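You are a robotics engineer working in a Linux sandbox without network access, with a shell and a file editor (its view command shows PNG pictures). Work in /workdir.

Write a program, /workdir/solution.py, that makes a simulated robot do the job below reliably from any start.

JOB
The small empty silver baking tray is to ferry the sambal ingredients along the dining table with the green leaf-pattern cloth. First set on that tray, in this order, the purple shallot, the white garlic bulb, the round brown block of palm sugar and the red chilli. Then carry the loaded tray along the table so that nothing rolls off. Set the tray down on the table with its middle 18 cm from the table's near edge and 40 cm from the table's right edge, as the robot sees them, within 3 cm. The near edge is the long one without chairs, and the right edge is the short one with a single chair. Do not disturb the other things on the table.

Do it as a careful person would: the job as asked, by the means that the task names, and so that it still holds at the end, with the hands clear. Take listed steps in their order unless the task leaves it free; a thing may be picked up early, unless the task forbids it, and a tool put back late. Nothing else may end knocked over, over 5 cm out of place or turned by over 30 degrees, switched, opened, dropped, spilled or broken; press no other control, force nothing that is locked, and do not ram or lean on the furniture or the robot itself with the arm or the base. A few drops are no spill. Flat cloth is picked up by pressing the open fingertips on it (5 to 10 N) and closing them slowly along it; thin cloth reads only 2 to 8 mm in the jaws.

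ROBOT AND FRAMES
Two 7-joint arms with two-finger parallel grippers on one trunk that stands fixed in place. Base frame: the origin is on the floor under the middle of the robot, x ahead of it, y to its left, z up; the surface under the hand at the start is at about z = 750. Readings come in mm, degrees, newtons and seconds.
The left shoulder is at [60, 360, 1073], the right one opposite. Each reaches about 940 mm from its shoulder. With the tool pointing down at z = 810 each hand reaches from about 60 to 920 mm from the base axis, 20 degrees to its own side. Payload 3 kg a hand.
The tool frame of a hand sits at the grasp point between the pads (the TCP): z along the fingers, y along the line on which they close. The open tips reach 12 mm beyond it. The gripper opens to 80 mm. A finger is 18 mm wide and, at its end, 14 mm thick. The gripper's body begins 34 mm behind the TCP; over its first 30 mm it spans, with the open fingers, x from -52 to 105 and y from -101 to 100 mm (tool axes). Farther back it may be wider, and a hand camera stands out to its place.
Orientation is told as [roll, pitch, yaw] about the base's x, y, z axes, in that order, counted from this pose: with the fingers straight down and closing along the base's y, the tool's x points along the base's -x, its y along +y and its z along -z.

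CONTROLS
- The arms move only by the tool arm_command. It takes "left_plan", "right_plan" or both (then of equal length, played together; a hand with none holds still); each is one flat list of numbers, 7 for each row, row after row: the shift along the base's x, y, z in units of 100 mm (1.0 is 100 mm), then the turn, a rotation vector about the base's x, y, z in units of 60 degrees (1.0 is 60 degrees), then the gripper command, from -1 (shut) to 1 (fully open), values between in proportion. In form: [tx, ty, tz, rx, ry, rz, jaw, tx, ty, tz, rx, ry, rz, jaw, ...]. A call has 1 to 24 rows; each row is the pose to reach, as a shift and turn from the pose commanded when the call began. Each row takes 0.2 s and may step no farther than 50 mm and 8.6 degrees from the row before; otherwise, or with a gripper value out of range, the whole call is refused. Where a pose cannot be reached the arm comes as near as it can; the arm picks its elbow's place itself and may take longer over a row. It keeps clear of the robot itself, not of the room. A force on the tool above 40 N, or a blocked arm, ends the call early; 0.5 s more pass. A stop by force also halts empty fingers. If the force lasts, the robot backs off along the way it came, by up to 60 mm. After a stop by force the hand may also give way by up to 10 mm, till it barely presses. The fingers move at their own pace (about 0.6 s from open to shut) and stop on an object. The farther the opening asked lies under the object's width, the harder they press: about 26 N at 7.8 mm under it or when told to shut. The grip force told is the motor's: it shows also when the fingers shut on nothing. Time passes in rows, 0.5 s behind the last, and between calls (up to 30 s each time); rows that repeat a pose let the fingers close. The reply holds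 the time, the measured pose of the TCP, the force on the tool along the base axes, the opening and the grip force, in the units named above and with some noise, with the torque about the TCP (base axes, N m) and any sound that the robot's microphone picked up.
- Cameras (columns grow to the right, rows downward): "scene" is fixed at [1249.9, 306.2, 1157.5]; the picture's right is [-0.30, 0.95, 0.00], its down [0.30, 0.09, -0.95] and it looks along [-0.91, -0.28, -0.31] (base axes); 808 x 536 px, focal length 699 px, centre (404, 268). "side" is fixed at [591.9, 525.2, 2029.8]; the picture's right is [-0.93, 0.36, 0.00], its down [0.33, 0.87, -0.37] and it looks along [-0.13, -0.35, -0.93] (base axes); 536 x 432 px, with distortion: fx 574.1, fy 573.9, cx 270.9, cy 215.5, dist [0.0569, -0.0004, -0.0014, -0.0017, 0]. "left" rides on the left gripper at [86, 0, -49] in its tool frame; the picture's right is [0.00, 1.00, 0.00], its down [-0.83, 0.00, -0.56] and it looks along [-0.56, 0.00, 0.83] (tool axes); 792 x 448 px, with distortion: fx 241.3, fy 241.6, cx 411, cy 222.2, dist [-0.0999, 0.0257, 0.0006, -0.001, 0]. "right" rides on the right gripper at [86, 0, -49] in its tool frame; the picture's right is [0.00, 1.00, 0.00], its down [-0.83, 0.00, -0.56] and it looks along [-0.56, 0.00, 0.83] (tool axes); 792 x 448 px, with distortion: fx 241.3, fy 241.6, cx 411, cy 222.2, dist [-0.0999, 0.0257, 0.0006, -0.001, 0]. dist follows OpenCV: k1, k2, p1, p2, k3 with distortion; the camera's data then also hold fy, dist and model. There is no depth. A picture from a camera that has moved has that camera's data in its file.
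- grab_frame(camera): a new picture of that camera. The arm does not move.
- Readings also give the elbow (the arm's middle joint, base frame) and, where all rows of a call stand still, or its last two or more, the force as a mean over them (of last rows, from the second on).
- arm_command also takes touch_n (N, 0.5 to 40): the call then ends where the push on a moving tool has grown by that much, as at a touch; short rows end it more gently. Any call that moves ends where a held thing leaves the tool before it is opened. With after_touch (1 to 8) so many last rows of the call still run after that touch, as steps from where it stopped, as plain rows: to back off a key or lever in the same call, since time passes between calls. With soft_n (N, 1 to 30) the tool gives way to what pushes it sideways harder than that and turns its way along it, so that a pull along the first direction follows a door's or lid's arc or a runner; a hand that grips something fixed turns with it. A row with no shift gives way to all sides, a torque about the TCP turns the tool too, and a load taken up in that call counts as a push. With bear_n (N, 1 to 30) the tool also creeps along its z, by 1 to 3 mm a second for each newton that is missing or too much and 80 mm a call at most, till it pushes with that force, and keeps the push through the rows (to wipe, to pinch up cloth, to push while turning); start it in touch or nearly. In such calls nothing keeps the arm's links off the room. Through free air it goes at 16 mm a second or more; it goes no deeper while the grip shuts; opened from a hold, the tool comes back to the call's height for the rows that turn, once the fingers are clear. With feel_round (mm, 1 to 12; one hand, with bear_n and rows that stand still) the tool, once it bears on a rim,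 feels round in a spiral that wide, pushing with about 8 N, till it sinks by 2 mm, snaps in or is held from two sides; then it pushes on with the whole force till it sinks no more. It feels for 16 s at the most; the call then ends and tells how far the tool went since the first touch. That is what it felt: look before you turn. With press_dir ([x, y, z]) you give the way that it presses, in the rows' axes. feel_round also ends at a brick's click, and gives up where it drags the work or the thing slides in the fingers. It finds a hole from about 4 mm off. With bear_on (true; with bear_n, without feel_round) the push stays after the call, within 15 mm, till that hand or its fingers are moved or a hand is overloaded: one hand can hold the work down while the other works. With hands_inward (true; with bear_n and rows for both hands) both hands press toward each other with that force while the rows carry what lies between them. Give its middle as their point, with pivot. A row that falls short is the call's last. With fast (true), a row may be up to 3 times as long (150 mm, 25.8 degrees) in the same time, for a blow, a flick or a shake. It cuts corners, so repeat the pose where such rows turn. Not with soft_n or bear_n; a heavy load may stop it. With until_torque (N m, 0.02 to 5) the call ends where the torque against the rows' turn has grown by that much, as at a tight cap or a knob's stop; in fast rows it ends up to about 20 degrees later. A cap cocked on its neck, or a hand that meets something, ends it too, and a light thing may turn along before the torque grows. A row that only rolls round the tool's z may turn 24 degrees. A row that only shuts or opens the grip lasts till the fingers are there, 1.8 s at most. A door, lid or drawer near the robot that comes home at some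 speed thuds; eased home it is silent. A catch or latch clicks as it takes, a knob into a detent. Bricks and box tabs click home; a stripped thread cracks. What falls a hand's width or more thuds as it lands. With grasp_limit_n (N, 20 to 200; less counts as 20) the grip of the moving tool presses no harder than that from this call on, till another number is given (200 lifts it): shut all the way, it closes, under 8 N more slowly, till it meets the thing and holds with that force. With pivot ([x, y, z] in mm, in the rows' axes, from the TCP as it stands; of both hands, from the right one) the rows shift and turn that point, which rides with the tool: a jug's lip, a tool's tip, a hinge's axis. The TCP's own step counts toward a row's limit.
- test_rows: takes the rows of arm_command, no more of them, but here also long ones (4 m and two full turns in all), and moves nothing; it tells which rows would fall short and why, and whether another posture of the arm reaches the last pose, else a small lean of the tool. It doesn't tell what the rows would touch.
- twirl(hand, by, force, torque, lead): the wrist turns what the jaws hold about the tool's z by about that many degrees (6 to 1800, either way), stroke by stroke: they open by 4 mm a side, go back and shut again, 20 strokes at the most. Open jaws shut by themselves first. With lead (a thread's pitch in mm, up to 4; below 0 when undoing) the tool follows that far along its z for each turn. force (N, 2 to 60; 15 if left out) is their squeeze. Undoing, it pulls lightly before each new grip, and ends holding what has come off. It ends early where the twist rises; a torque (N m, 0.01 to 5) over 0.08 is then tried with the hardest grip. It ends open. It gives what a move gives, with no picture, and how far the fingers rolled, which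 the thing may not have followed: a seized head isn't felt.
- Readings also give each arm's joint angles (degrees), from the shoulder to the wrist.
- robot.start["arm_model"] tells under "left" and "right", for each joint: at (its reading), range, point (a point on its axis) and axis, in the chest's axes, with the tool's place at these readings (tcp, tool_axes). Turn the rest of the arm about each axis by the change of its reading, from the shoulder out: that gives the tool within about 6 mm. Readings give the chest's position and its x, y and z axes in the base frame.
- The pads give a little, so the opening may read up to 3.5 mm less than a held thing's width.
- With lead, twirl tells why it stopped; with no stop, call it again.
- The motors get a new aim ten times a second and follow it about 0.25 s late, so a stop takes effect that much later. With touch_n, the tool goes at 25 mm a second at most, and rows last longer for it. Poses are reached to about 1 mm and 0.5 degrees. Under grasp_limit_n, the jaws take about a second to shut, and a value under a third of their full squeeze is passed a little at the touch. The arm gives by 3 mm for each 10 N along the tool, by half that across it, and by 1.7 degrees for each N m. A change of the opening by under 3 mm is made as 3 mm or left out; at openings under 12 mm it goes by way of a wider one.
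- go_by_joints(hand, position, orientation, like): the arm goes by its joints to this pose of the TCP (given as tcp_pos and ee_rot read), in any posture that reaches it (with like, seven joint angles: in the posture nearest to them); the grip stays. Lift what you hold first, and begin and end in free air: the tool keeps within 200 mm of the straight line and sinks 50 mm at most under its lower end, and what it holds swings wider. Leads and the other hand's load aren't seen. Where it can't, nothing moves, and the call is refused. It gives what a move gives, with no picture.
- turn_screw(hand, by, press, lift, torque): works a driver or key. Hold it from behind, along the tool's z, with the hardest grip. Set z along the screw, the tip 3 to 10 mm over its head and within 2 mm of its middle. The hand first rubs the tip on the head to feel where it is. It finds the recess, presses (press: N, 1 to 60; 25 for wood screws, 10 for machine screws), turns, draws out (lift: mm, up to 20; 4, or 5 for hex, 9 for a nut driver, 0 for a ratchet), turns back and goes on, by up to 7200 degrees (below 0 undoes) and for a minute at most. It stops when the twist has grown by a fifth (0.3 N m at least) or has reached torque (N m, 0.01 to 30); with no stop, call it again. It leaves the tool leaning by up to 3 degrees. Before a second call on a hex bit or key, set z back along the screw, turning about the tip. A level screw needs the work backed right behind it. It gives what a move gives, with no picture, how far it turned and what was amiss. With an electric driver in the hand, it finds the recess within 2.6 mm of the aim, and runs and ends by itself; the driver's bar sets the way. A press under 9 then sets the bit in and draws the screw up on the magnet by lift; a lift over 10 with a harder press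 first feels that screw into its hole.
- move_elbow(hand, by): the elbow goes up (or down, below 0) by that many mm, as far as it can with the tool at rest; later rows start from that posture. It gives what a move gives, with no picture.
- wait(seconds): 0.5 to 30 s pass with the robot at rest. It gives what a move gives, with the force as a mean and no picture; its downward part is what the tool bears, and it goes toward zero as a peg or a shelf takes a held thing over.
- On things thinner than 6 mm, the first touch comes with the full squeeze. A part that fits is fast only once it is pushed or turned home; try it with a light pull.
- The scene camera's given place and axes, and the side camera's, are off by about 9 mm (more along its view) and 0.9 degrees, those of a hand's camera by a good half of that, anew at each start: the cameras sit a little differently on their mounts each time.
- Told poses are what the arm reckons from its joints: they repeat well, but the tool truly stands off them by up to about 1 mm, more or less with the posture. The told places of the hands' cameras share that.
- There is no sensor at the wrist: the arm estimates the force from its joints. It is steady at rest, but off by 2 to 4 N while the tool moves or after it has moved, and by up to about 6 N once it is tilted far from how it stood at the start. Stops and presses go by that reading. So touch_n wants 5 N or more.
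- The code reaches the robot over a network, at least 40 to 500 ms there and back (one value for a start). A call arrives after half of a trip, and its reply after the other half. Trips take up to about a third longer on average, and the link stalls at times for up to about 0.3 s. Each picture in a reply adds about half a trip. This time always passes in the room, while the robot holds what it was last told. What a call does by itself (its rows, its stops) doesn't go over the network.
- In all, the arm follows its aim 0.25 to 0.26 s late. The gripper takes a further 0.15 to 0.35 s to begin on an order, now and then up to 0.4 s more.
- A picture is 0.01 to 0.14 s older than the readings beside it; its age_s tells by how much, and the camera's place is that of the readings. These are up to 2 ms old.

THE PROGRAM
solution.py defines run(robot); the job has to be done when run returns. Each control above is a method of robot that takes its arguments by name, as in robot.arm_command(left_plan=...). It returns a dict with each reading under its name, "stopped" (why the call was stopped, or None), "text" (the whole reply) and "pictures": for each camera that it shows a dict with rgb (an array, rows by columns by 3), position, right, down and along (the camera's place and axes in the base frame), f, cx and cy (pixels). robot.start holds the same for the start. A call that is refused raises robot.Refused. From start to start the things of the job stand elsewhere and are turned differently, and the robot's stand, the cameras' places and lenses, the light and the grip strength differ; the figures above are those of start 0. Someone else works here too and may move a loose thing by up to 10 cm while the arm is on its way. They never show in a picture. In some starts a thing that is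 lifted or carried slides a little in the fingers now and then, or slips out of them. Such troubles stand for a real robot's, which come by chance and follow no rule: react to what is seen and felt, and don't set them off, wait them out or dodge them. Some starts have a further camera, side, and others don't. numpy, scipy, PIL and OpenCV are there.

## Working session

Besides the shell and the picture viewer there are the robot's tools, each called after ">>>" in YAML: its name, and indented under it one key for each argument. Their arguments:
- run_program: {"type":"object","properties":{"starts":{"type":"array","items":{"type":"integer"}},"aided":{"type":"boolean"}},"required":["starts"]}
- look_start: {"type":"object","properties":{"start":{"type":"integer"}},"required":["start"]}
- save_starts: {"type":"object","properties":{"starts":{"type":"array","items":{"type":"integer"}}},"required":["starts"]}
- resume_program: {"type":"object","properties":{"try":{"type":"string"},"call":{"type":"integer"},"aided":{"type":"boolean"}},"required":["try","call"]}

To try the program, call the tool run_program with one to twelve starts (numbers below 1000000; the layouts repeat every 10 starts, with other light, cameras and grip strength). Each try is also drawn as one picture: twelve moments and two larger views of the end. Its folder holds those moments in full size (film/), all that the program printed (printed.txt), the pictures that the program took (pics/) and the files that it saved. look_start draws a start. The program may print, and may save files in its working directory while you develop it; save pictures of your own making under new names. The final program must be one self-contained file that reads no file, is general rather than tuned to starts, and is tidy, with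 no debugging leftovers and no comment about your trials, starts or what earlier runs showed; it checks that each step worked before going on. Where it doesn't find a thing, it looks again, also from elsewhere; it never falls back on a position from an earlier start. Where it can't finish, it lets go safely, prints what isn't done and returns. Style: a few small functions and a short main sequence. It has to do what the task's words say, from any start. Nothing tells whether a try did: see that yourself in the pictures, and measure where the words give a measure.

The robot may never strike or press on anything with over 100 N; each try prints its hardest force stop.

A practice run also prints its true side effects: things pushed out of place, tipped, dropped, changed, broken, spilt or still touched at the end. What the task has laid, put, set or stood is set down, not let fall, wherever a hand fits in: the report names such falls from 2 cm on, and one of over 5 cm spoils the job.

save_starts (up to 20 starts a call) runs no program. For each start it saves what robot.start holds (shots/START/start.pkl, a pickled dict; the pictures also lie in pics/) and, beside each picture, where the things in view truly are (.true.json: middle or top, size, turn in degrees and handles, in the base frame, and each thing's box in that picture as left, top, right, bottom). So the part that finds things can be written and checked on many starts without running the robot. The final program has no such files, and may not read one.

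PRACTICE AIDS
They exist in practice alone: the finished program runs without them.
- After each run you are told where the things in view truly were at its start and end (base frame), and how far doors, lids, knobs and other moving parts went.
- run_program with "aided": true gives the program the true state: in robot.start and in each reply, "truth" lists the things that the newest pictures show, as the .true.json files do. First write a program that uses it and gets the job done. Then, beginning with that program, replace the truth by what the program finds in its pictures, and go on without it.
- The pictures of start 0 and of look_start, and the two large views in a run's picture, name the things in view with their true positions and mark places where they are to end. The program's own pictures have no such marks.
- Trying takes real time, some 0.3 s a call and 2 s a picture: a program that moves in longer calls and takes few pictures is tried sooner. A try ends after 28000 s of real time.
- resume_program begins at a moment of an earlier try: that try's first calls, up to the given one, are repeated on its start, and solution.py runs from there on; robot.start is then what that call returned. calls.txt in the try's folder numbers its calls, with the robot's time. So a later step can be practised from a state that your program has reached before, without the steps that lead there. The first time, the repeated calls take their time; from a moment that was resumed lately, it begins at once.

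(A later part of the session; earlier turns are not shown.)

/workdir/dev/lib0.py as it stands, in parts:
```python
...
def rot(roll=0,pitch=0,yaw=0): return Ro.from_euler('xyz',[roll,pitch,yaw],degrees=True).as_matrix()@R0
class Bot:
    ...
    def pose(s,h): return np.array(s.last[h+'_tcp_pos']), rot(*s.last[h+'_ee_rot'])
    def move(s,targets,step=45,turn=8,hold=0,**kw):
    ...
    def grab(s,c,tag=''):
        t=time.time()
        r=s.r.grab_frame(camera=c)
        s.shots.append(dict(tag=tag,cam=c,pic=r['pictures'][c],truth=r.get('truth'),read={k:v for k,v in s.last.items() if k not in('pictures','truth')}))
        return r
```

View /workdir/dev/m1.png

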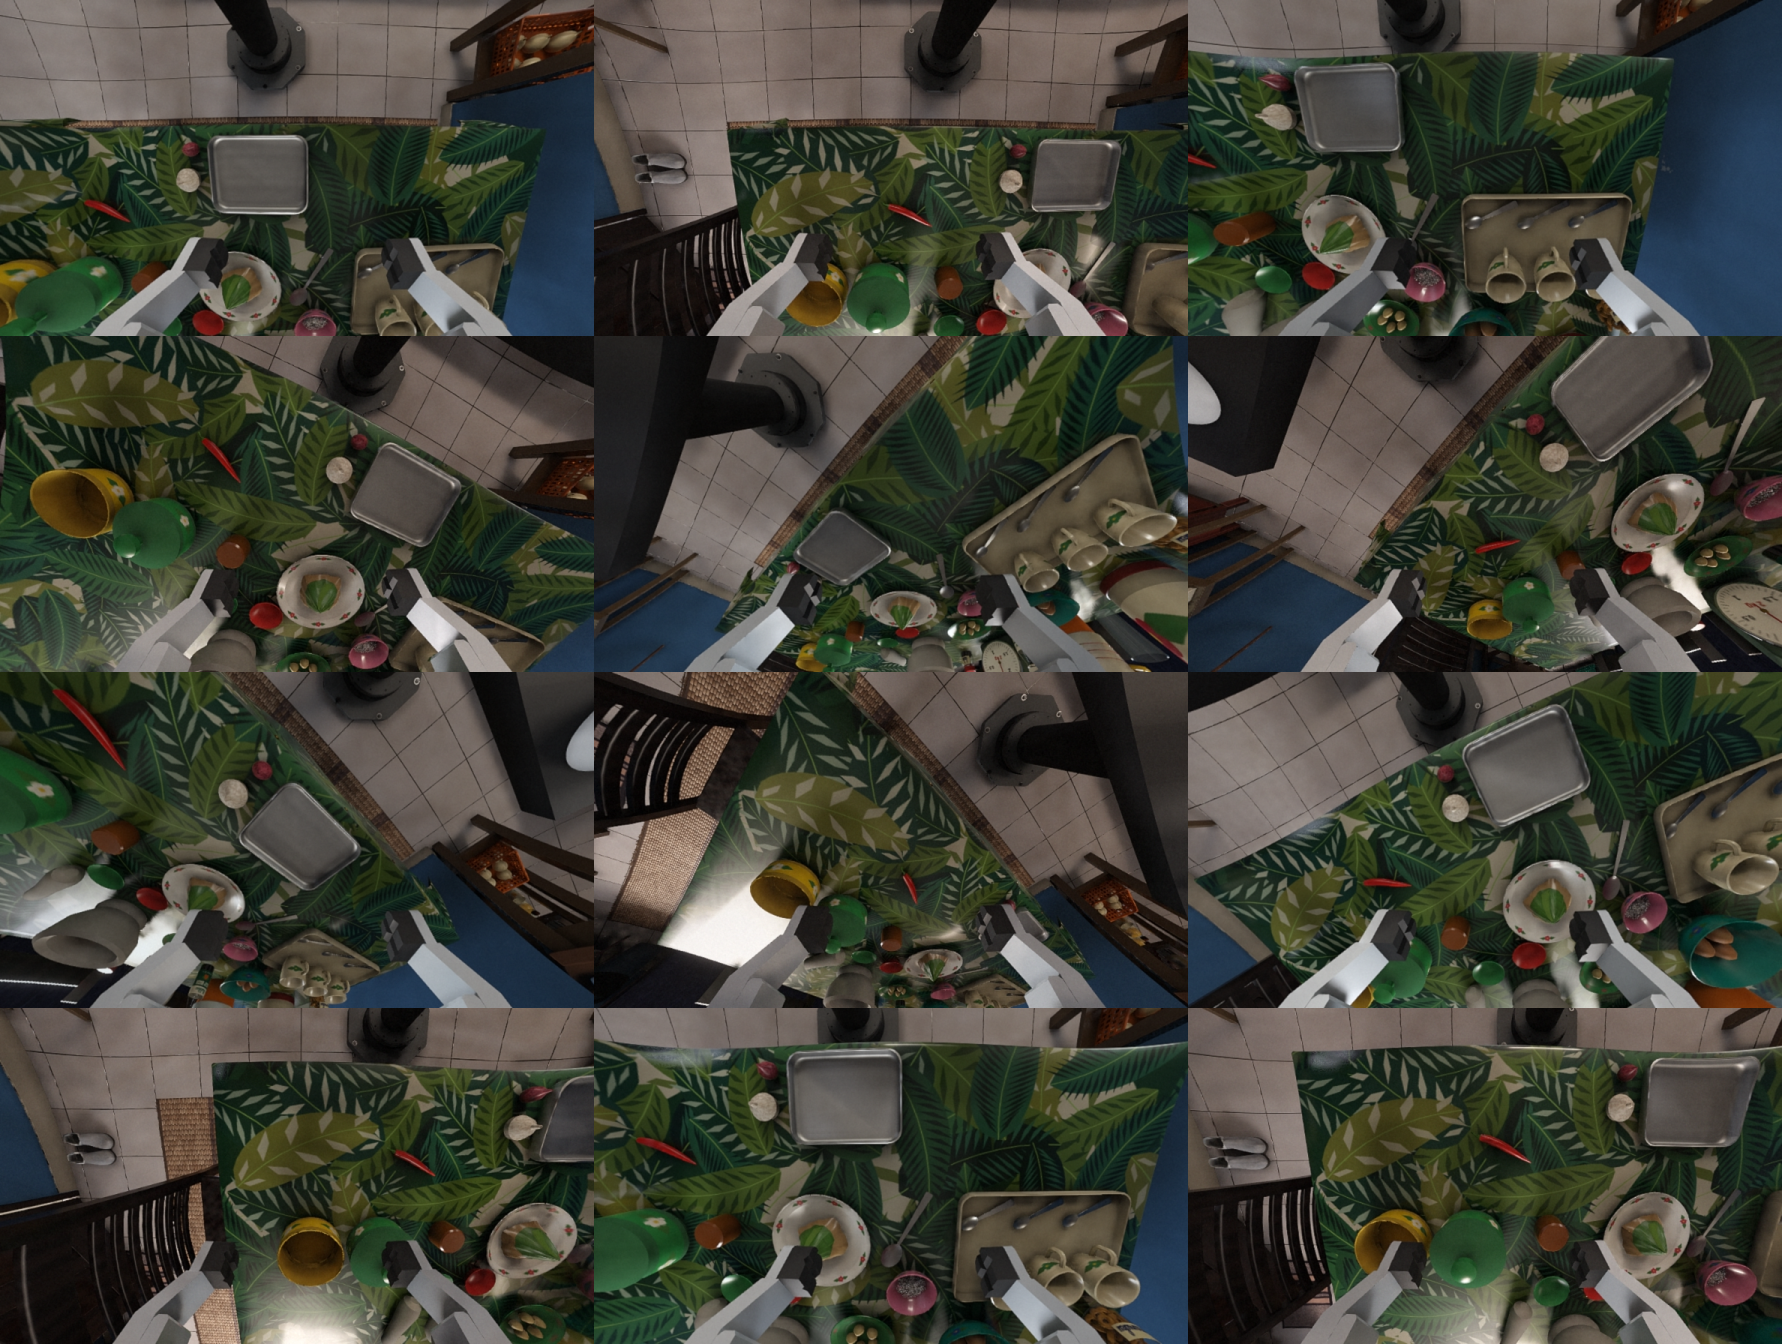

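View /workdir/dev/m2.png

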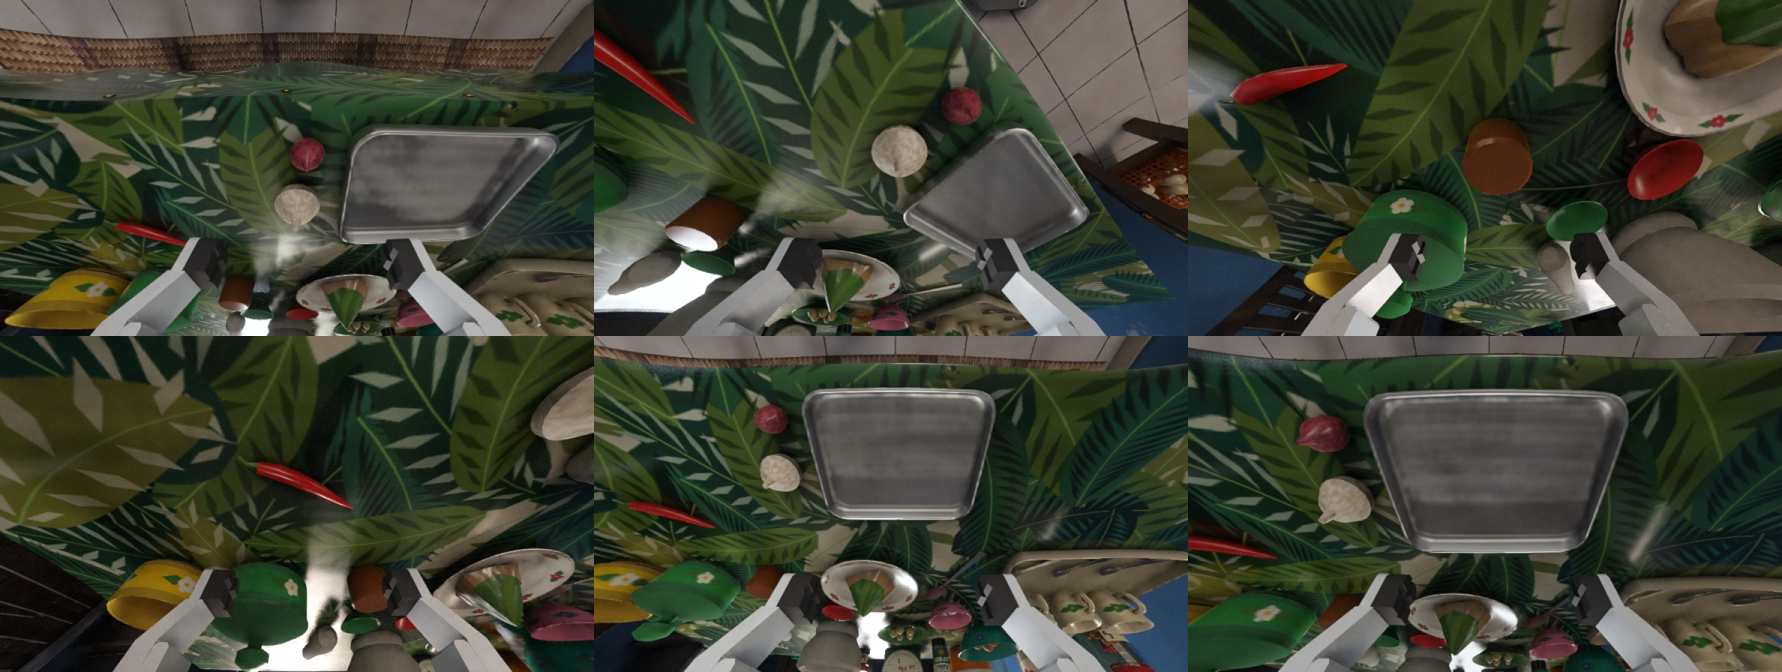

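```bash
cd /workdir; cat > dev/vis.py <<'E'
import itertools, pickle, time
import cv2, numpy as np
from scipy.optimize import least_squares
from scipy.spatial.transform import Rotation
DOWN=np.diag([-1.,1,-1])
def attitude(roll=0,pitch=0,yaw=0): return Rotation.from_euler('xyz',[roll,pitch,yaw],degrees=True).as_matrix()@DOWN
def box(x,y,z,n=4): return np.array(list(itertools.product(*(np.linspace(*a,n) for a in (x,y,z)))))
class View:
    def __init__(s,pic,hand,tcp,tool,opening,mount=np.zeros(6)):
        s.rgb,s.hand=pic['rgb'],hand
        s.told=(np.array(pic['position']),np.column_stack([pic[k] for k in('right','down','along')]))
        s.K=np.array([[pic['f'],0,pic['cx']],[0,pic.get('fy',pic['f']),pic['cy']],[0,0,1]])
        s.dist=np.array(pic.get('dist',np.zeros(5)),float)
        s.tcp,s.tool,s.opening=tcp,tool,opening
        s.remount(mount)
    def placed(s,mount):
        p,R=s.told
        return p+R@mount[:3], R@Rotation.from_rotvec(mount[3:],degrees=True).as_matrix()
    def remount(s,mount):
        s.pos,s.axes=s.placed(mount)
        s.free=np.full(s.rgb.shape[:2],255,np.uint8)
        g=s.opening/2
        for part in (box((-13,13),(g-3,g+20),(-10,14)),box((-13,13),(-g-20,-g+3),(-10,14)),box((-14,14),(g-3,g+34),(-45,-5)),box((-14,14),(-g-34,-g+3),(-45,-5)),box((-34,34),(-70,70),(-45,-33))):
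            cv2.fillConvexPoly(s.free,cv2.convexHull(s.project(s.tcp+part@s.tool.T).astype(np.int32)),0)
    def project(s,P):
        q=(P-s.pos)@s.axes
        depth=np.maximum(q[...,2],1e-3)
        x,y=np.clip(q[...,0]/depth,-4,4),np.clip(q[...,1]/depth,-4,4)
        k1,k2,p1,p2,k3=s.dist
        r=x*x+y*y
        k=1+r*(k1+r*(k2+r*k3))
        u=x*k+2*p1*x*y+p2*(r+2*x*x); v=y*k+p1*(r+2*y*y)+2*p2*x*y
        return np.stack([u*s.K[0,0]+s.K[0,2],v*s.K[1,1]+s.K[1,2]],-1)
    def sample(s,P,image=None):
        uv=s.project(P).astype(np.float32)
        return cv2.remap(s.rgb if image is None else image,uv,None,cv2.INTER_LINEAR), cv2.remap(s.free,uv,None,cv2.INTER_LINEAR)==255
def grid(x0,x1,y0,y1,z,cell):
    X,Y=np.meshgrid(np.arange(x0,x1,cell),np.arange(y0,y1,cell),indexing='ij')
    return np.dstack([X,Y,np.full(X.shape,z,float)])
def load(run):
    d=pickle.load(open(run+'/shots.pkl','rb'))
    V=[]
    for s in d['shots']:
        h=s['cam']; r=s['read']
        v=View(s['pic'],h,np.array(r[h+'_tcp_pos']),attitude(*r[h+'_ee_rot']),r[h+'_opening']); v.tag=s['tag']; v.age=s['pic']['age_s']; V.append(v)
    return V,d['T']
def calibrate(views,z=750.,verbose=False):
    G=grid(330,1000,-750,750,z,1.5)
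    sift=cv2.SIFT_create(1500,contrastThreshold=0.02)
    feats=[]
    for v in views:
        img,ok=v.sample(G)
        near=np.linalg.norm(G[...,:2]-v.pos[:2],axis=-1)<1.3*(v.pos[2]-z)
        g=cv2.cvtColor(img,cv2.COLOR_RGB2GRAY)
        g=(255*np.sqrt(g/255)).astype(np.uint8)
        kp,de=sift.detectAndCompute(g,cv2.erode((ok&near).astype(np.uint8),np.ones((15,15))))
        pts=np.array([G[0,0]+[k.pt[1]*1.5,k.pt[0]*1.5,0] for k in kp])
        feats.append((pts,(pts-v.pos)@v.axes,de))
    pairs=[]
    for a,b in itertools.combinations(range(len(views)),2):
        (pa,ra,da),(pb,rb,db)=feats[a],feats[b]
        for m,n in cv2.BFMatcher().knnMatch(da,db,k=2):
            if m.distance<0.7*n.distance and np.linalg.norm(pa[m.queryIdx]-pb[m.trainIdx])<45:
                pairs.append((a,b,*ra[m.queryIdx],*rb[m.trainIdx]))
    pairs=np.array(pairs); ia,ib=pairs[:,0].astype(int),pairs[:,1].astype(int)
    def mounts(x): return {'left':x[:6],'right':x[6:12]}
    def res(x):
        pl=[v.placed(mounts(x)[v.hand]) for v in views]
        P,A=np.array([p for p,_ in pl]),np.array([R for _,R in pl])
        def hit(i,r):
            d=np.einsum('nij,nj->ni',A[i],r)
            return (P[i]+d*((x[12]-P[i,2])/d[:,2])[:,None])[:,:2]
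        return (hit(ia,pairs[:,2:5])-hit(ib,pairs[:,5:8])).ravel()
    x=np.r_[np.zeros(12),z]
    for sc in (4,1):
        x=least_squares(res,x,loss='cauchy',f_scale=sc).x
    e=np.linalg.norm(res(x).reshape(-1,2),axis=1)
    if verbose: print(len(pairs),'median',np.median(e).round(2),np.round(x,1))
    return mounts(x),x[12]
if __name__=='__main__':
    np.set_printoptions(suppress=True,linewidth=200)
    for s in range(10):
        V,T=load(f'runs/004_start{s}')
        t=time.time()
        S=[v for v in V if v.tag=='survey']
        m,z=calibrate(S,verbose=True)
        m2,z2=calibrate(V,verbose=True)
        print('   t',round(time.time()-t,1))
        pickle.dump((m,z),open(f'dev/cal{s}.pkl','wb'))
E
python3 dev/vis.py
```

```text
7512 median 0.88 [ -0.8   1.3   4.8  -0.1   0.3  -0.    1.9  -7.7   1.1   0.4  -0.1   0.3 748.8]
15333 median 0.83 [ -1.4   0.5   4.2  -0.2   0.4  -0.    1.5  -7.7   0.7   0.4  -0.    0.3 749.2]
   t 7.0
4547 median 0.79 [ -2.4   2.5   2.2  -0.1  -0.4  -0.5  -9.3   2.2 -11.8   0.3   0.4   0.6 749.6]
10843 median 0.87 [ -2.4   1.6   2.   -0.2  -0.4  -0.5  -9.6   2.1 -12.1   0.3   0.5   0.6 749.7]
   t 7.5
5576 median 0.7 [  2.7  -2.   11.4  -0.   -0.   -0.1  -1.6  -1.2   2.8   0.2   0.4   0.1 749.9]
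11289 median 0.8 [  2.7  -2.5  11.5  -0.1  -0.   -0.1  -2.   -1.2   3.    0.2   0.4   0.1 749.9]
   t 8.1
5517 median 0.81 [  3.6  -2.8  -0.8  -0.2  -0.    0.   -5.3  -1.7  -0.5  -0.5  -0.6   0.1 748.5]
14112 median 0.77 [  3.5  -3.3  -1.   -0.2   0.    0.   -5.6  -2.1  -0.5  -0.6  -0.5   0.1 748.5]
   t 8.0
6431 median 0.91 [  2.3   6.7  -9.1  -0.2  -0.4   0.1   4.9  -1.2  -7.   -0.7  -0.3   0.2 750.2]
13963 median 0.88 [  2.3   6.   -8.6  -0.2  -0.4   0.1   4.5  -1.4  -6.2  -0.7  -0.3   0.2 749.7]
   t 8.7
6883 median 1.13 [  0.7  -3.9   8.6   0.3   0.4  -0.2   5.1   4.1   5.5   0.   -0.8  -0.2 748.9]
12957 median 1.18 [  0.5  -4.3   7.1   0.2   0.5  -0.2   4.7   4.3   4.5  -0.   -0.8  -0.2 750.1]
   t 7.9
5990 median 0.81 [ -7.4   1.9  -2.5   0.2   0.5  -0.6  -0.2  -3.3  -1.1  -0.5   0.4   0.3 750.1]
11738 median 0.86 [ -7.8   1.6  -2.7   0.2   0.6  -0.6  -0.2  -3.   -1.   -0.4   0.4   0.2 750.2]
   t 8.1
7150 median 0.69 [  4.6   0.2   5.4   0.2   0.3   0.1   2.4  11.2  -1.1   0.1  -0.3   0.  749.7]
13239 median 0.73 [  4.4  -0.4   5.4   0.1   0.3   0.1   2.2  11.   -1.    0.1  -0.3   0.1 749.7]
   t 8.4
6488 median 0.82 [ -1.    2.1   1.2   0.5  -0.2  -0.4   5.5  -3.8  -2.5  -0.3  -0.2  -0.1 749.2]
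14911 median 0.87 [ -1.2   1.9   0.6   0.5  -0.1  -0.4   5.   -3.6  -2.8  -0.3  -0.1  -0.1 749.7]
   t 9.1
6090 median 1.01 [  1.7   4.4  -5.1   0.4  -0.4   0.3   1.3   2.7  -3.6   0.2  -0.6   0.3 749.2]
12770 median 1.01 [  1.5   4.9  -4.8   0.4  -0.4   0.4   1.3   3.1  -3.5   0.3  -0.5   0.3 749.1]
   t 8.7
```

```bash
cd /workdir; cat > dev/hm.py <<'E'
import sys; sys.path.insert(0,'dev')
from vis import *
def loadc(s):
    V,T=load(f'runs/004_start{s}'); m,z=pickle.load(open(f'dev/cal{s}.pkl','rb'))
    for v in V: v.remount(m[v.hand])
    return V,T,z
def detail(img):
    g=np.log(img.astype(np.float32).mean(-1)+12)
    return cv2.GaussianBlur(g,(0,0),0.8)-cv2.GaussianBlur(g,(0,0),3)
def bare(views,G):
    S=[v.sample(G) for v in views]
    D=[detail(i) for i,_ in S]
    ok=[(cv2.erode(o.astype(np.uint8),np.ones((7,7)))>0)&(np.linalg.norm(G[...,:2]-v.pos[:2],axis=-1)<1.5*(v.pos[2]-G[0,0,2])) for (_,o),v in zip(S,views)]
    bl=lambda a: cv2.GaussianBlur(a,(0,0),2.5)
    var=[bl(d*d)+2e-4 for d in D]
    votes=[np.zeros(G.shape[:2],int) for _ in views]
    for a,b in itertools.combinations(range(len(views)),2):
        if np.linalg.norm(views[a].pos-views[b].pos)<120: continue
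        same=(bl(D[a]*D[b])/np.sqrt(var[a]*var[b])>0.65)&ok[a]&ok[b]
        votes[a]+=same; votes[b]+=same
    return votes,S,ok
if __name__=='__main__':
    s=int(sys.argv[1])
    V,T,z=loadc(s); V=[v for v in V if v.tag=='survey']
    G=grid(300,1050,-750,750,z,2.)
    t=time.time()
    votes,S,ok=bare(V,G)
    st=np.array([np.where(o[...,None],i,np.nan) for (i,_),o in zip(S,ok)])
    med=np.nan_to_num(np.nanmedian(st,0)).astype(np.uint8)
    tot=sum(votes)
    masks=[cv2.morphologyEx(cv2.morphologyEx(((v>=1)&(tot>=4)).astype(np.uint8),cv2.MORPH_OPEN,np.ones((3,3))),cv2.MORPH_CLOSE,cv2.getStructuringElement(cv2.MORPH_ELLIPSE,(9,9))) for v in votes]
    H=np.zeros(G.shape[:2]); alive=np.ones(G.shape[:2],bool)
    for h in range(4,200,4):
        for v,m in zip(V,masks):
            k=(v.pos[2]-z)/(v.pos[2]-z-h)
            o=(v.pos[:2]-G[0,0,:2])/2
            M=np.array([[k,0,o[1]*(1-k)],[0,k,o[0]*(1-k)]])
            alive&=cv2.warpAffine(m,M,m.shape[::-1],flags=cv2.INTER_NEAREST|cv2.WARP_INVERSE_MAP)==0
        H[alive]=h
    print(time.time()-t)
    out=np.vstack([np.hstack([np.clip(med[...,::-1]*1.6,0,255).astype(np.uint8),cv2.applyColorMap(np.clip(tot*8,0,255).astype(np.uint8),cv2.COLORMAP_VIRIDIS)]),np.hstack([cv2.applyColorMap(np.clip(H*2,0,255).astype(np.uint8),cv2.COLORMAP_TURBO),np.dstack([masks[3]*255]*3)])])
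    cv2.imwrite('dev/m1.png',out)
E
python3 dev/hm.py 2 2>&1 | tail -1
```

```text
1.2382698059082031
```

View /workdir/dev/m1.png

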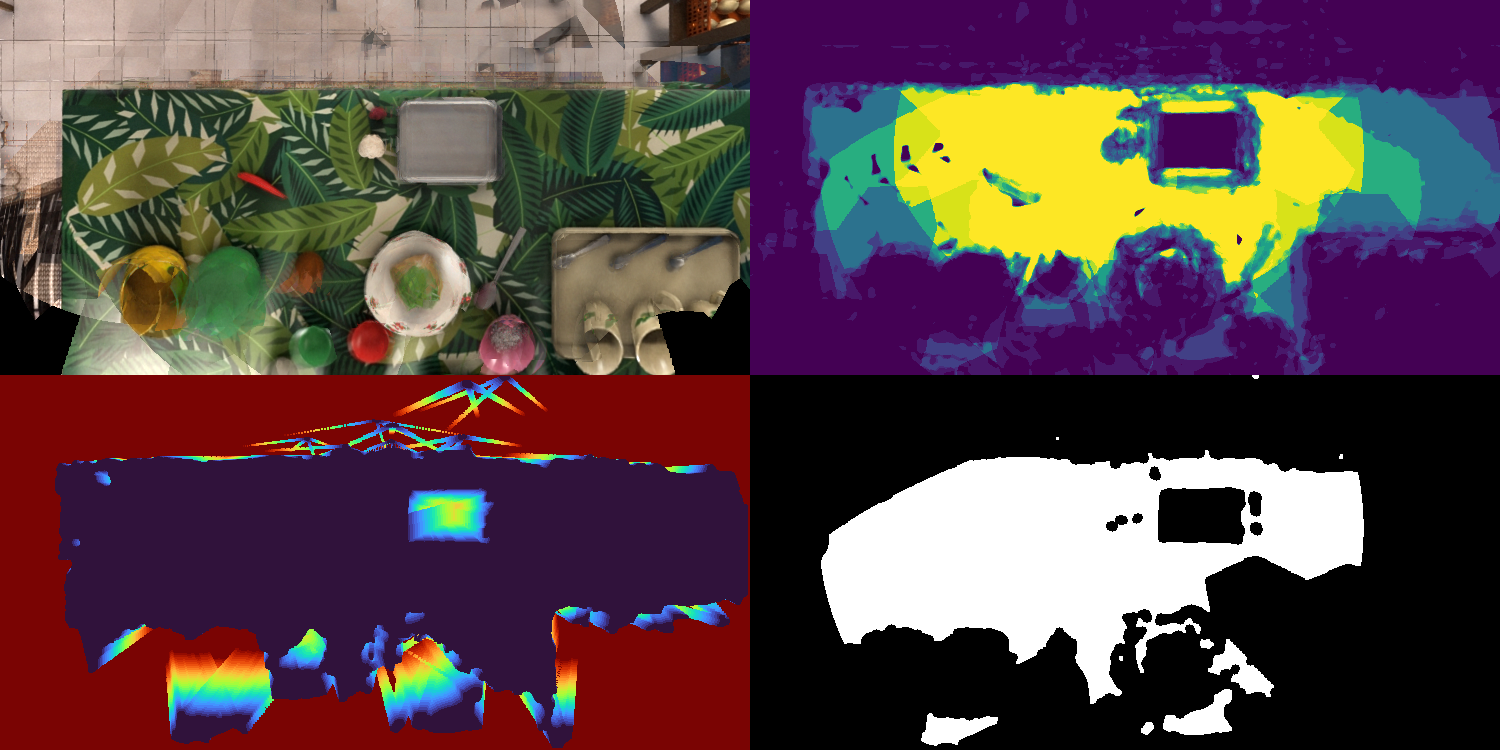

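```bash
cd /workdir; cat > dev/hm2.py <<'E'
import sys; sys.path.insert(0,'dev')
from vis import *
import warnings; warnings.simplefilter('ignore')
def loadc(s):
    V,T=load(f'runs/004_start{s}'); m,z=pickle.load(open(f'dev/cal{s}.pkl','rb'))
    for v in V: v.remount(m[v.hand])
    return V,T,z
def sweep(V,z,cell=4.):
    G=grid(340,1040,-700,700,z,cell)
    L=[np.log(cv2.GaussianBlur(v.rgb,(0,0),0.9).astype(np.float32)+15) for v in V]
    def stack(h):
        P=G+[0,0,h]
        S=[v.sample(P,l) for v,l in zip(V,L)]
        w=np.array([o*np.clip(2.0-np.linalg.norm(P[...,:2]-v.pos[:2],axis=-1)/(v.pos[2]-z-h),0,1)**2 for v,(_,o) in zip(V,S)],np.float32)[...,None]
        return np.array([i for i,_ in S]),w
    I,w=stack(0)
    mean=(I*w).sum(0)/(w.sum(0)+1e-6)
    for l,i,ww in zip(L,I,w): l-=np.median((i-mean)[ww[...,0]>0.3],axis=0)
    hs=np.arange(0,150,5); C=[]
    for h in hs:
        I,w=stack(h)
        W=w.sum(0)+1e-6
        mean=(I*w).sum(0)/W
        d=np.minimum(np.abs(I-mean).mean(-1,keepdims=True),0.3)
        c=((d*w).sum(0)+0.02)/(W-(w*w).sum(0)/W+0.1)
        C.append(cv2.GaussianBlur(c[...,0],(0,0),1.5))
    C=np.array(C)
    return G,hs,C
def sgm(C,p1=0.01,p2=0.08):
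    T=np.zeros_like(C)
    for ax in (1,2):
        for fl in (1,-1):
            c=np.moveaxis(C,ax,0)[::fl]; t=np.moveaxis(T,ax,0)[::fl]
            a=np.zeros_like(c[0])
            for i in range(len(c)):
                b=np.minimum(a,p2); b[1:]=np.minimum(b[1:],a[:-1]+p1); b[:-1]=np.minimum(b[:-1],a[1:]+p1)
                a=c[i]+b; a-=a.min(0); t[i]+=a
    return T
if __name__=='__main__':
    o=[]
    for s in map(int,sys.argv[1:]):
        V,T,z=loadc(s); V=[v for v in V if v.tag=='survey']
        t=time.time()
        G,hs,C=sweep(V,z)
        H=hs[C.argmin(0)]; H2=hs[sgm(C).argmin(0)]
        print(time.time()-t)
        o.append(np.hstack([cv2.applyColorMap(np.clip(h*2,0,255).astype(np.uint8),cv2.COLORMAP_TURBO) for h in (H,H2)]))
    cv2.imwrite('dev/m1.png',cv2.resize(np.vstack(o),None,fx=2,fy=2,interpolation=cv2.INTER_NEAREST))
E
python3 dev/hm2.py 2 7 5
```

```text
2.0707755088806152
2.0616164207458496
2.0341899394989014
```

View /workdir/dev/m1.png

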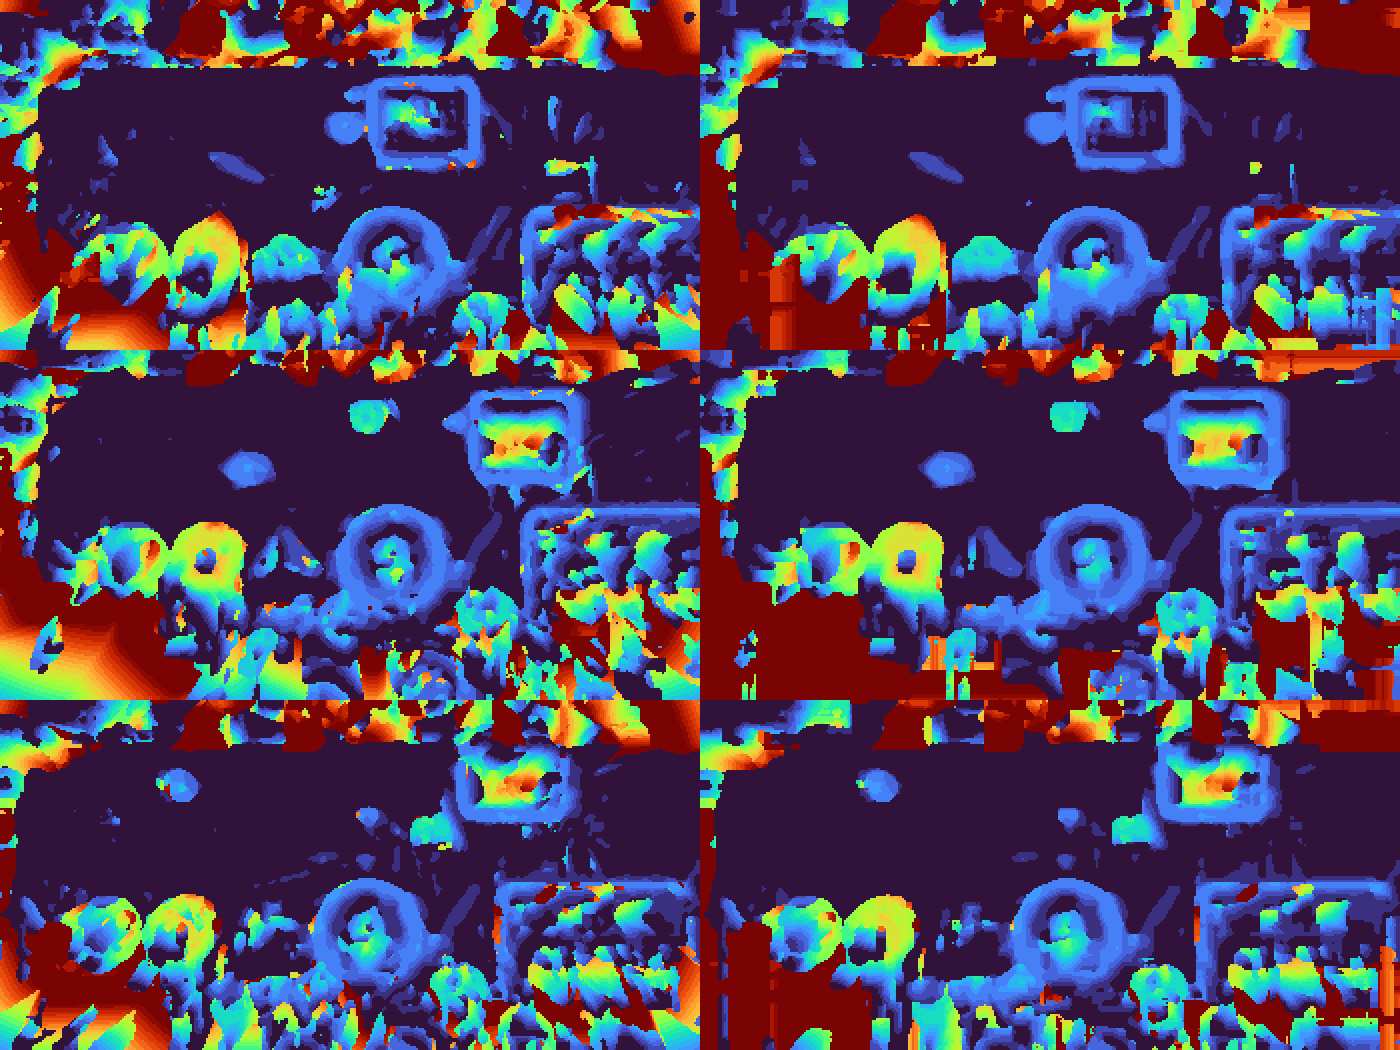

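```bash
cd /workdir; cat dev/lib0.py > solution.py; cat >> solution.py <<'E'
def run(robot):
    b=Bot(robot); T={}
    def upd():
        for c in('left','right'):
            for t in b.grab(c)['truth']:
                if 'centre' in t: T[t['name']]=t
                if t['name']=='dining table': T['table']=t
    def show(tag,h):
        L=b.last; print(tag,h,L[h+'_tcp_pos'],L[h+'_ee_rot'],'F',L[h+'_ft_force'],L[h+'_ft_torque'],'open',L[h+'_opening'],L[h+'_finger_force'],'stop',L['stopped'],'t',L['time_s'])
    def st(*ns):
        for n in ns: print('   ',n,T[n]['centre'],T[n]['yaw'],T[n]['tilt'])
    def grip(hs,w,**kw):
        for h in hs: b.jaw[h]=w/40-1
        b.last=robot.arm_command(**{h+'_plan':[0,0,0,0,0,0,b.jaw[h]]*2 for h in hs},**kw)
    park={'left':([450,500,1000],rot(0,15)),'right':([450,-450,1000],rot(0,15))}
    b.move({'left':([600,240,1050],rot(0,20)),'right':([600,-240,1050],rot(0,20))}); upd()
    tray=np.array(T['cake tin']['centre'])
    for n,w,gz,slot in (('shallot',32,17,(45,45)),('garlic bulb',50,20,(38,-45)),('palm sugar block',60,30,(5,10)),('chilli',16,14,(-50,0))):
        if n=='garlic bulb': slot=(42,-48)
        if n=='shallot': slot=(48,60)
        c=np.array(T[n]['centre']); h='left' if c[1]>-150 else 'right'; o='left' if h=='right' else 'right'
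        yaw=T[n]['yaw'] if n=='chilli' else 0
        yaw=(yaw+60)%180-60
        b.jaw[h]=min(1,(w+20)/40-1)
        b.move({h:([c[0],c[1],880],rot(0,0,yaw)),o:park[o]}); show('hover',h)
        b.move({h:([c[0],c[1],750+gz+25],rot(0,0,yaw))})
        b.move({h:([c[0],c[1],750+gz],rot(0,0,yaw))},step=4,touch_n=7); show('down',h)
        grip([h],0); show('shut',h)
        b.move({h:([c[0],c[1],750+gz+70],rot(0,0,yaw))},step=15); show('lift',h); b.grab(h)
        y2=90 if n=='chilli' else (-45 if n=='palm sugar block' else 0)
        if n=='palm sugar block': y2=90 if h=='right' else -90
        if n=='chilli' and h=='left': y2=-90
        p=tray[:2]+slot
        b.move({h:([*p,754+gz+66],rot(0,0,y2))},step=25); show('over',h)
        b.move({h:([*p,754+gz+10],rot(0,0,y2))},step=15)
        b.move({h:([*p,754+gz-3],rot(0,0,y2))},step=1.5,touch_n=5); show('set',h)
        grip([h],w+12); show('open',h); b.grab(h)
        b.move({h:([*p,900],rot(0,0,y2))},step=15); show('up',h)
        upd(); st(n,'cake tin')
    tray=np.array(T['cake tin']['centre'])
    goal=np.array(T['table']['top'])+[-247,-300,0]
    print('goal',goal)
    b.move(park)
    b.jaw={'left':24/40-1,'right':24/40-1}
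    for roll in (0,5,10,15,20):
        def both(c,z): return {'left':([c[0],c[1]+98,z],rot(-roll)),'right':([c[0],c[1]-98,z],rot(roll))}
        pl={}
        for h in('left','right'):
            p0,Rr=b.pose(h); pl[h+'_plan']=[float(v) for c in(tray,goal) for v in [*((np.array(both(c,770)[h][0])-p0)/100),*(Ro.from_matrix(both(c,770)[h][1]@Rr.T).as_rotvec(degrees=True)/60),b.jaw[h]]]
        print(roll,robot.test_rows(**pl)['text'])
    roll=15
    def sb(t): show(t,'left'); show(t,'right')
    b.move(both(tray,850)); sb('hover'); upd()
    b.move(both(tray,790),step=20); sb('near')
    b.move(both(tray,769),step=3,touch_n=7); sb('down')
    grip(['left','right'],0); sb('shut'); upd(); st('cake tin')
    b.move(both(tray,805),step=4); sb('lift'); upd(); st(*[n for n in T if n in('cake tin','shallot','garlic bulb','palm sugar block','chilli')])
    b.move(both(goal,805),step=15); sb('carry'); upd(); st(*[n for n in T if n in('cake tin','shallot','garlic bulb','palm sugar block','chilli')])
    b.move(both(goal,775),step=5); sb('low')
    b.move(both(goal,765),step=1.5,touch_n=5); sb('set')
    grip(['left','right'],24); sb('open')
    b.move(both(goal,880),step=15); sb('up')
    upd()
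E
```

```text
(no output)
```

>>> run_program:
  starts: [0]
  aided: true

```text
start 0: the program ran to its end; ended at 142 s after 89 calls; force stops 0; side effects: chilli was let fall 2 cm into its place; picture: runs/005_start0/film.png
truly, at the start (base frame, mm): shallot middle [540.0, -33.0, 770.0], turned -61.0 degrees; cake tin top [493.0, 358.0, 754.0], turned -90.0 degrees; garlic bulb middle [655.0, -44.0, 774.0], turned 148.0 degrees; palm sugar block middle [573.0, 110.0, 772.0], turned 137.0 degrees; chilli middle [478.0, -249.0, 758.0], turned 11.0 degrees; cake tin middle [493.0, 358.0, 761.0], turned -90.0 degrees; dining table top [850.0, 73.0, 750.0], turned -90.0 degrees; tiffin lid middle [800.0, -290.0, 833.0], turned -90.0 degrees; tiffin tin middle [800.0, -290.0, 780.0], turned -90.0 degrees; tiffin tin middle [800.0, -435.0, 780.0], turned -90.0 degrees; table spoon middle [780.0, 250.0, 752.0], turned -30.0 degrees; tea spoon middle [745.0, 410.0, 756.0], turned -65.0 degrees; nasi lemak packet middle [801.0, 79.0, 773.0]; melamine plate middle [800.0, 80.0, 761.0], turned -90.0 degrees; sauce dish middle [920.0, -120.0, 761.0], turned -90.0 degrees; tea spoon middle [745.0, 520.0, 756.0], turned -65.0 degrees
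truly, at the end (base frame, mm): shallot middle [652.0, -165.0, 774.0], turned -64.0 degrees; cake tin top [605.0, -227.0, 754.0], turned -90.0 degrees; garlic bulb middle [647.0, -276.0, 778.0], turned 147.0 degrees; palm sugar block middle [610.0, -217.0, 776.0], turned 46.0 degrees; chilli middle [550.0, -238.0, 762.0], turned 96.0 degrees; cake tin middle [605.0, -227.0, 761.0], turned -90.0 degrees; dining table top [850.0, 73.0, 750.0], turned -90.0 degrees; tiffin lid middle [800.0, -290.0, 833.0], turned -90.0 degrees; tiffin tin middle [800.0, -290.0, 780.0], turned -90.0 degrees; tiffin tin middle [800.0, -435.0, 780.0], turned -90.0 degrees; nasi lemak packet middle [801.0, 79.0, 773.0]; melamine plate middle [800.0, 80.0, 761.0], turned -90.0 degrees; sauce dish middle [920.0, -120.0, 761.0], turned -90.0 degrees; sauce dish middle [910.0, -10.0, 761.0], turned -90.0 degrees; table spoon middle [780.0, 250.0, 752.0], turned -30.0 degrees; granite pestle middle [1033.0, -201.0, 772.0], turned -16.0 degrees
0.39, 0.25, 0.19] open 6.6 26.2 stop None t 119.7
    cake tin [493.0, 359.0, 761.0] -90.0 0
lift left [492.8, 458.4, 805.3] [-14.5, -0.1, 0.0] F [0.9, 8.9, -4.3] [0.0, 0.05, -0.05] open 7.0 26.2 stop None t 122.8
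lift right [492.9, 260.0, 803.1] [14.6, 0.0, 0.0] F [0.9, -6.1, -3.3] [-0.5, 0.04, 0.05] open 6.6 26.0 stop None t 122.8
    shallot [540.0, 421.0, 810.0] -64.0 1
    garlic bulb [535.0, 311.0, 812.0] 147.0 1
    palm sugar block [498.0, 369.0, 811.0] 46.0 1
    chilli [439.0, 349.0, 797.0] 96.0 1
    cake tin [493.0, 359.0, 796.0] -90.0 1
carry left [603.9, -127.4, 803.0] [-14.5, 0.1, 0.0] F [-0.7, 14.5, -4.0] [0.15, 0.04, -0.08] open 7.4 26.3 stop None t 133.3
carry right [603.7, -326.8, 805.7] [15.0, -0.1, -0.3] F [0.1, -12.9, -1.6] [-0.18, -0.04, 0.09] open 3.9 25.8 stop None t 133.3
    shallot [651.0, -165.0, 806.0] -64.0 3
    garlic bulb [646.0, -277.0, 805.0] 147.0 3
    palm sugar block [609.0, -217.0, 806.0] 46.0 3
    chilli [550.0, -238.0, 791.0] 96.0 3
    cake tin [604.0, -227.0, 790.0] -90.0 3
low left [603.8, -127.5, 775.8] [-15.0, -0.3, 0.2] F [2.1, 15.8, -3.1] [0.05, -0.1, 0.07] open 7.4 26.4 stop None t 136.1
low right [603.8, -327.0, 780.3] [14.9, -0.2, -0.1] F [-1.4, -13.8, 13.2] [-0.2, 0.24, 0.16] open 3.9 26.2 stop None t 136.1
stopped stopped in row 3 (right hand): the force on the tool changed by as much as was asked; the commanded pose now lies on the row's line, as far along as the tool got
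set left [603.3, -127.1, 772.1] [-14.2, -0.3, 0.1] F [1.3, 1.1, -3.4] [0.26, -0.16, 0.07] open 6.6 25.8 stop stopped in row 3 (right hand): the force on the tool changed by as much as was asked; the commanded pose now lies on the row's line, as far along as the tool got t 137.5
set right [604.0, -326.7, 780.2] [14.8, -0.2, 0.0] F [-0.6, -2.0, -0.7] [0.08, 0.13, 0.15] open 3.9 26.0 stop stopped in row 3 (right hand): the force on the tool changed by as much as was asked; the commanded pose now lies on the row's line, as far along as the tool got t 137.5
open left [604.1, -127.4, 774.2] [-15.0, -0.2, 0.1] F [3.6, 1.9, -0.9] [-0.21, 0.16, -0.25] open 23.8 0.1 stop None t 139.0
open right [604.0, -326.8, 780.2] [14.8, -0.3, 0.0] F [-0.6, 1.3, 0.1] [-0.06, 0.05, 0.2] open 24.2 0.0 stop None t 139.0
up left [602.8, -129.1, 879.9] [-15.0, -0.2, 0.1] F [0.5, 2.5, -1.3] [-0.23, -0.23, -0.02] open 23.8 0.1 stop None t 141.3
up right [603.1, -325.6, 879.8] [15.1, 0.1, -0.1] F [2.3, -1.1, -2.0] [0.14, 0.4, 0.09] open 24.2 0.1 stop None t 141.3
```

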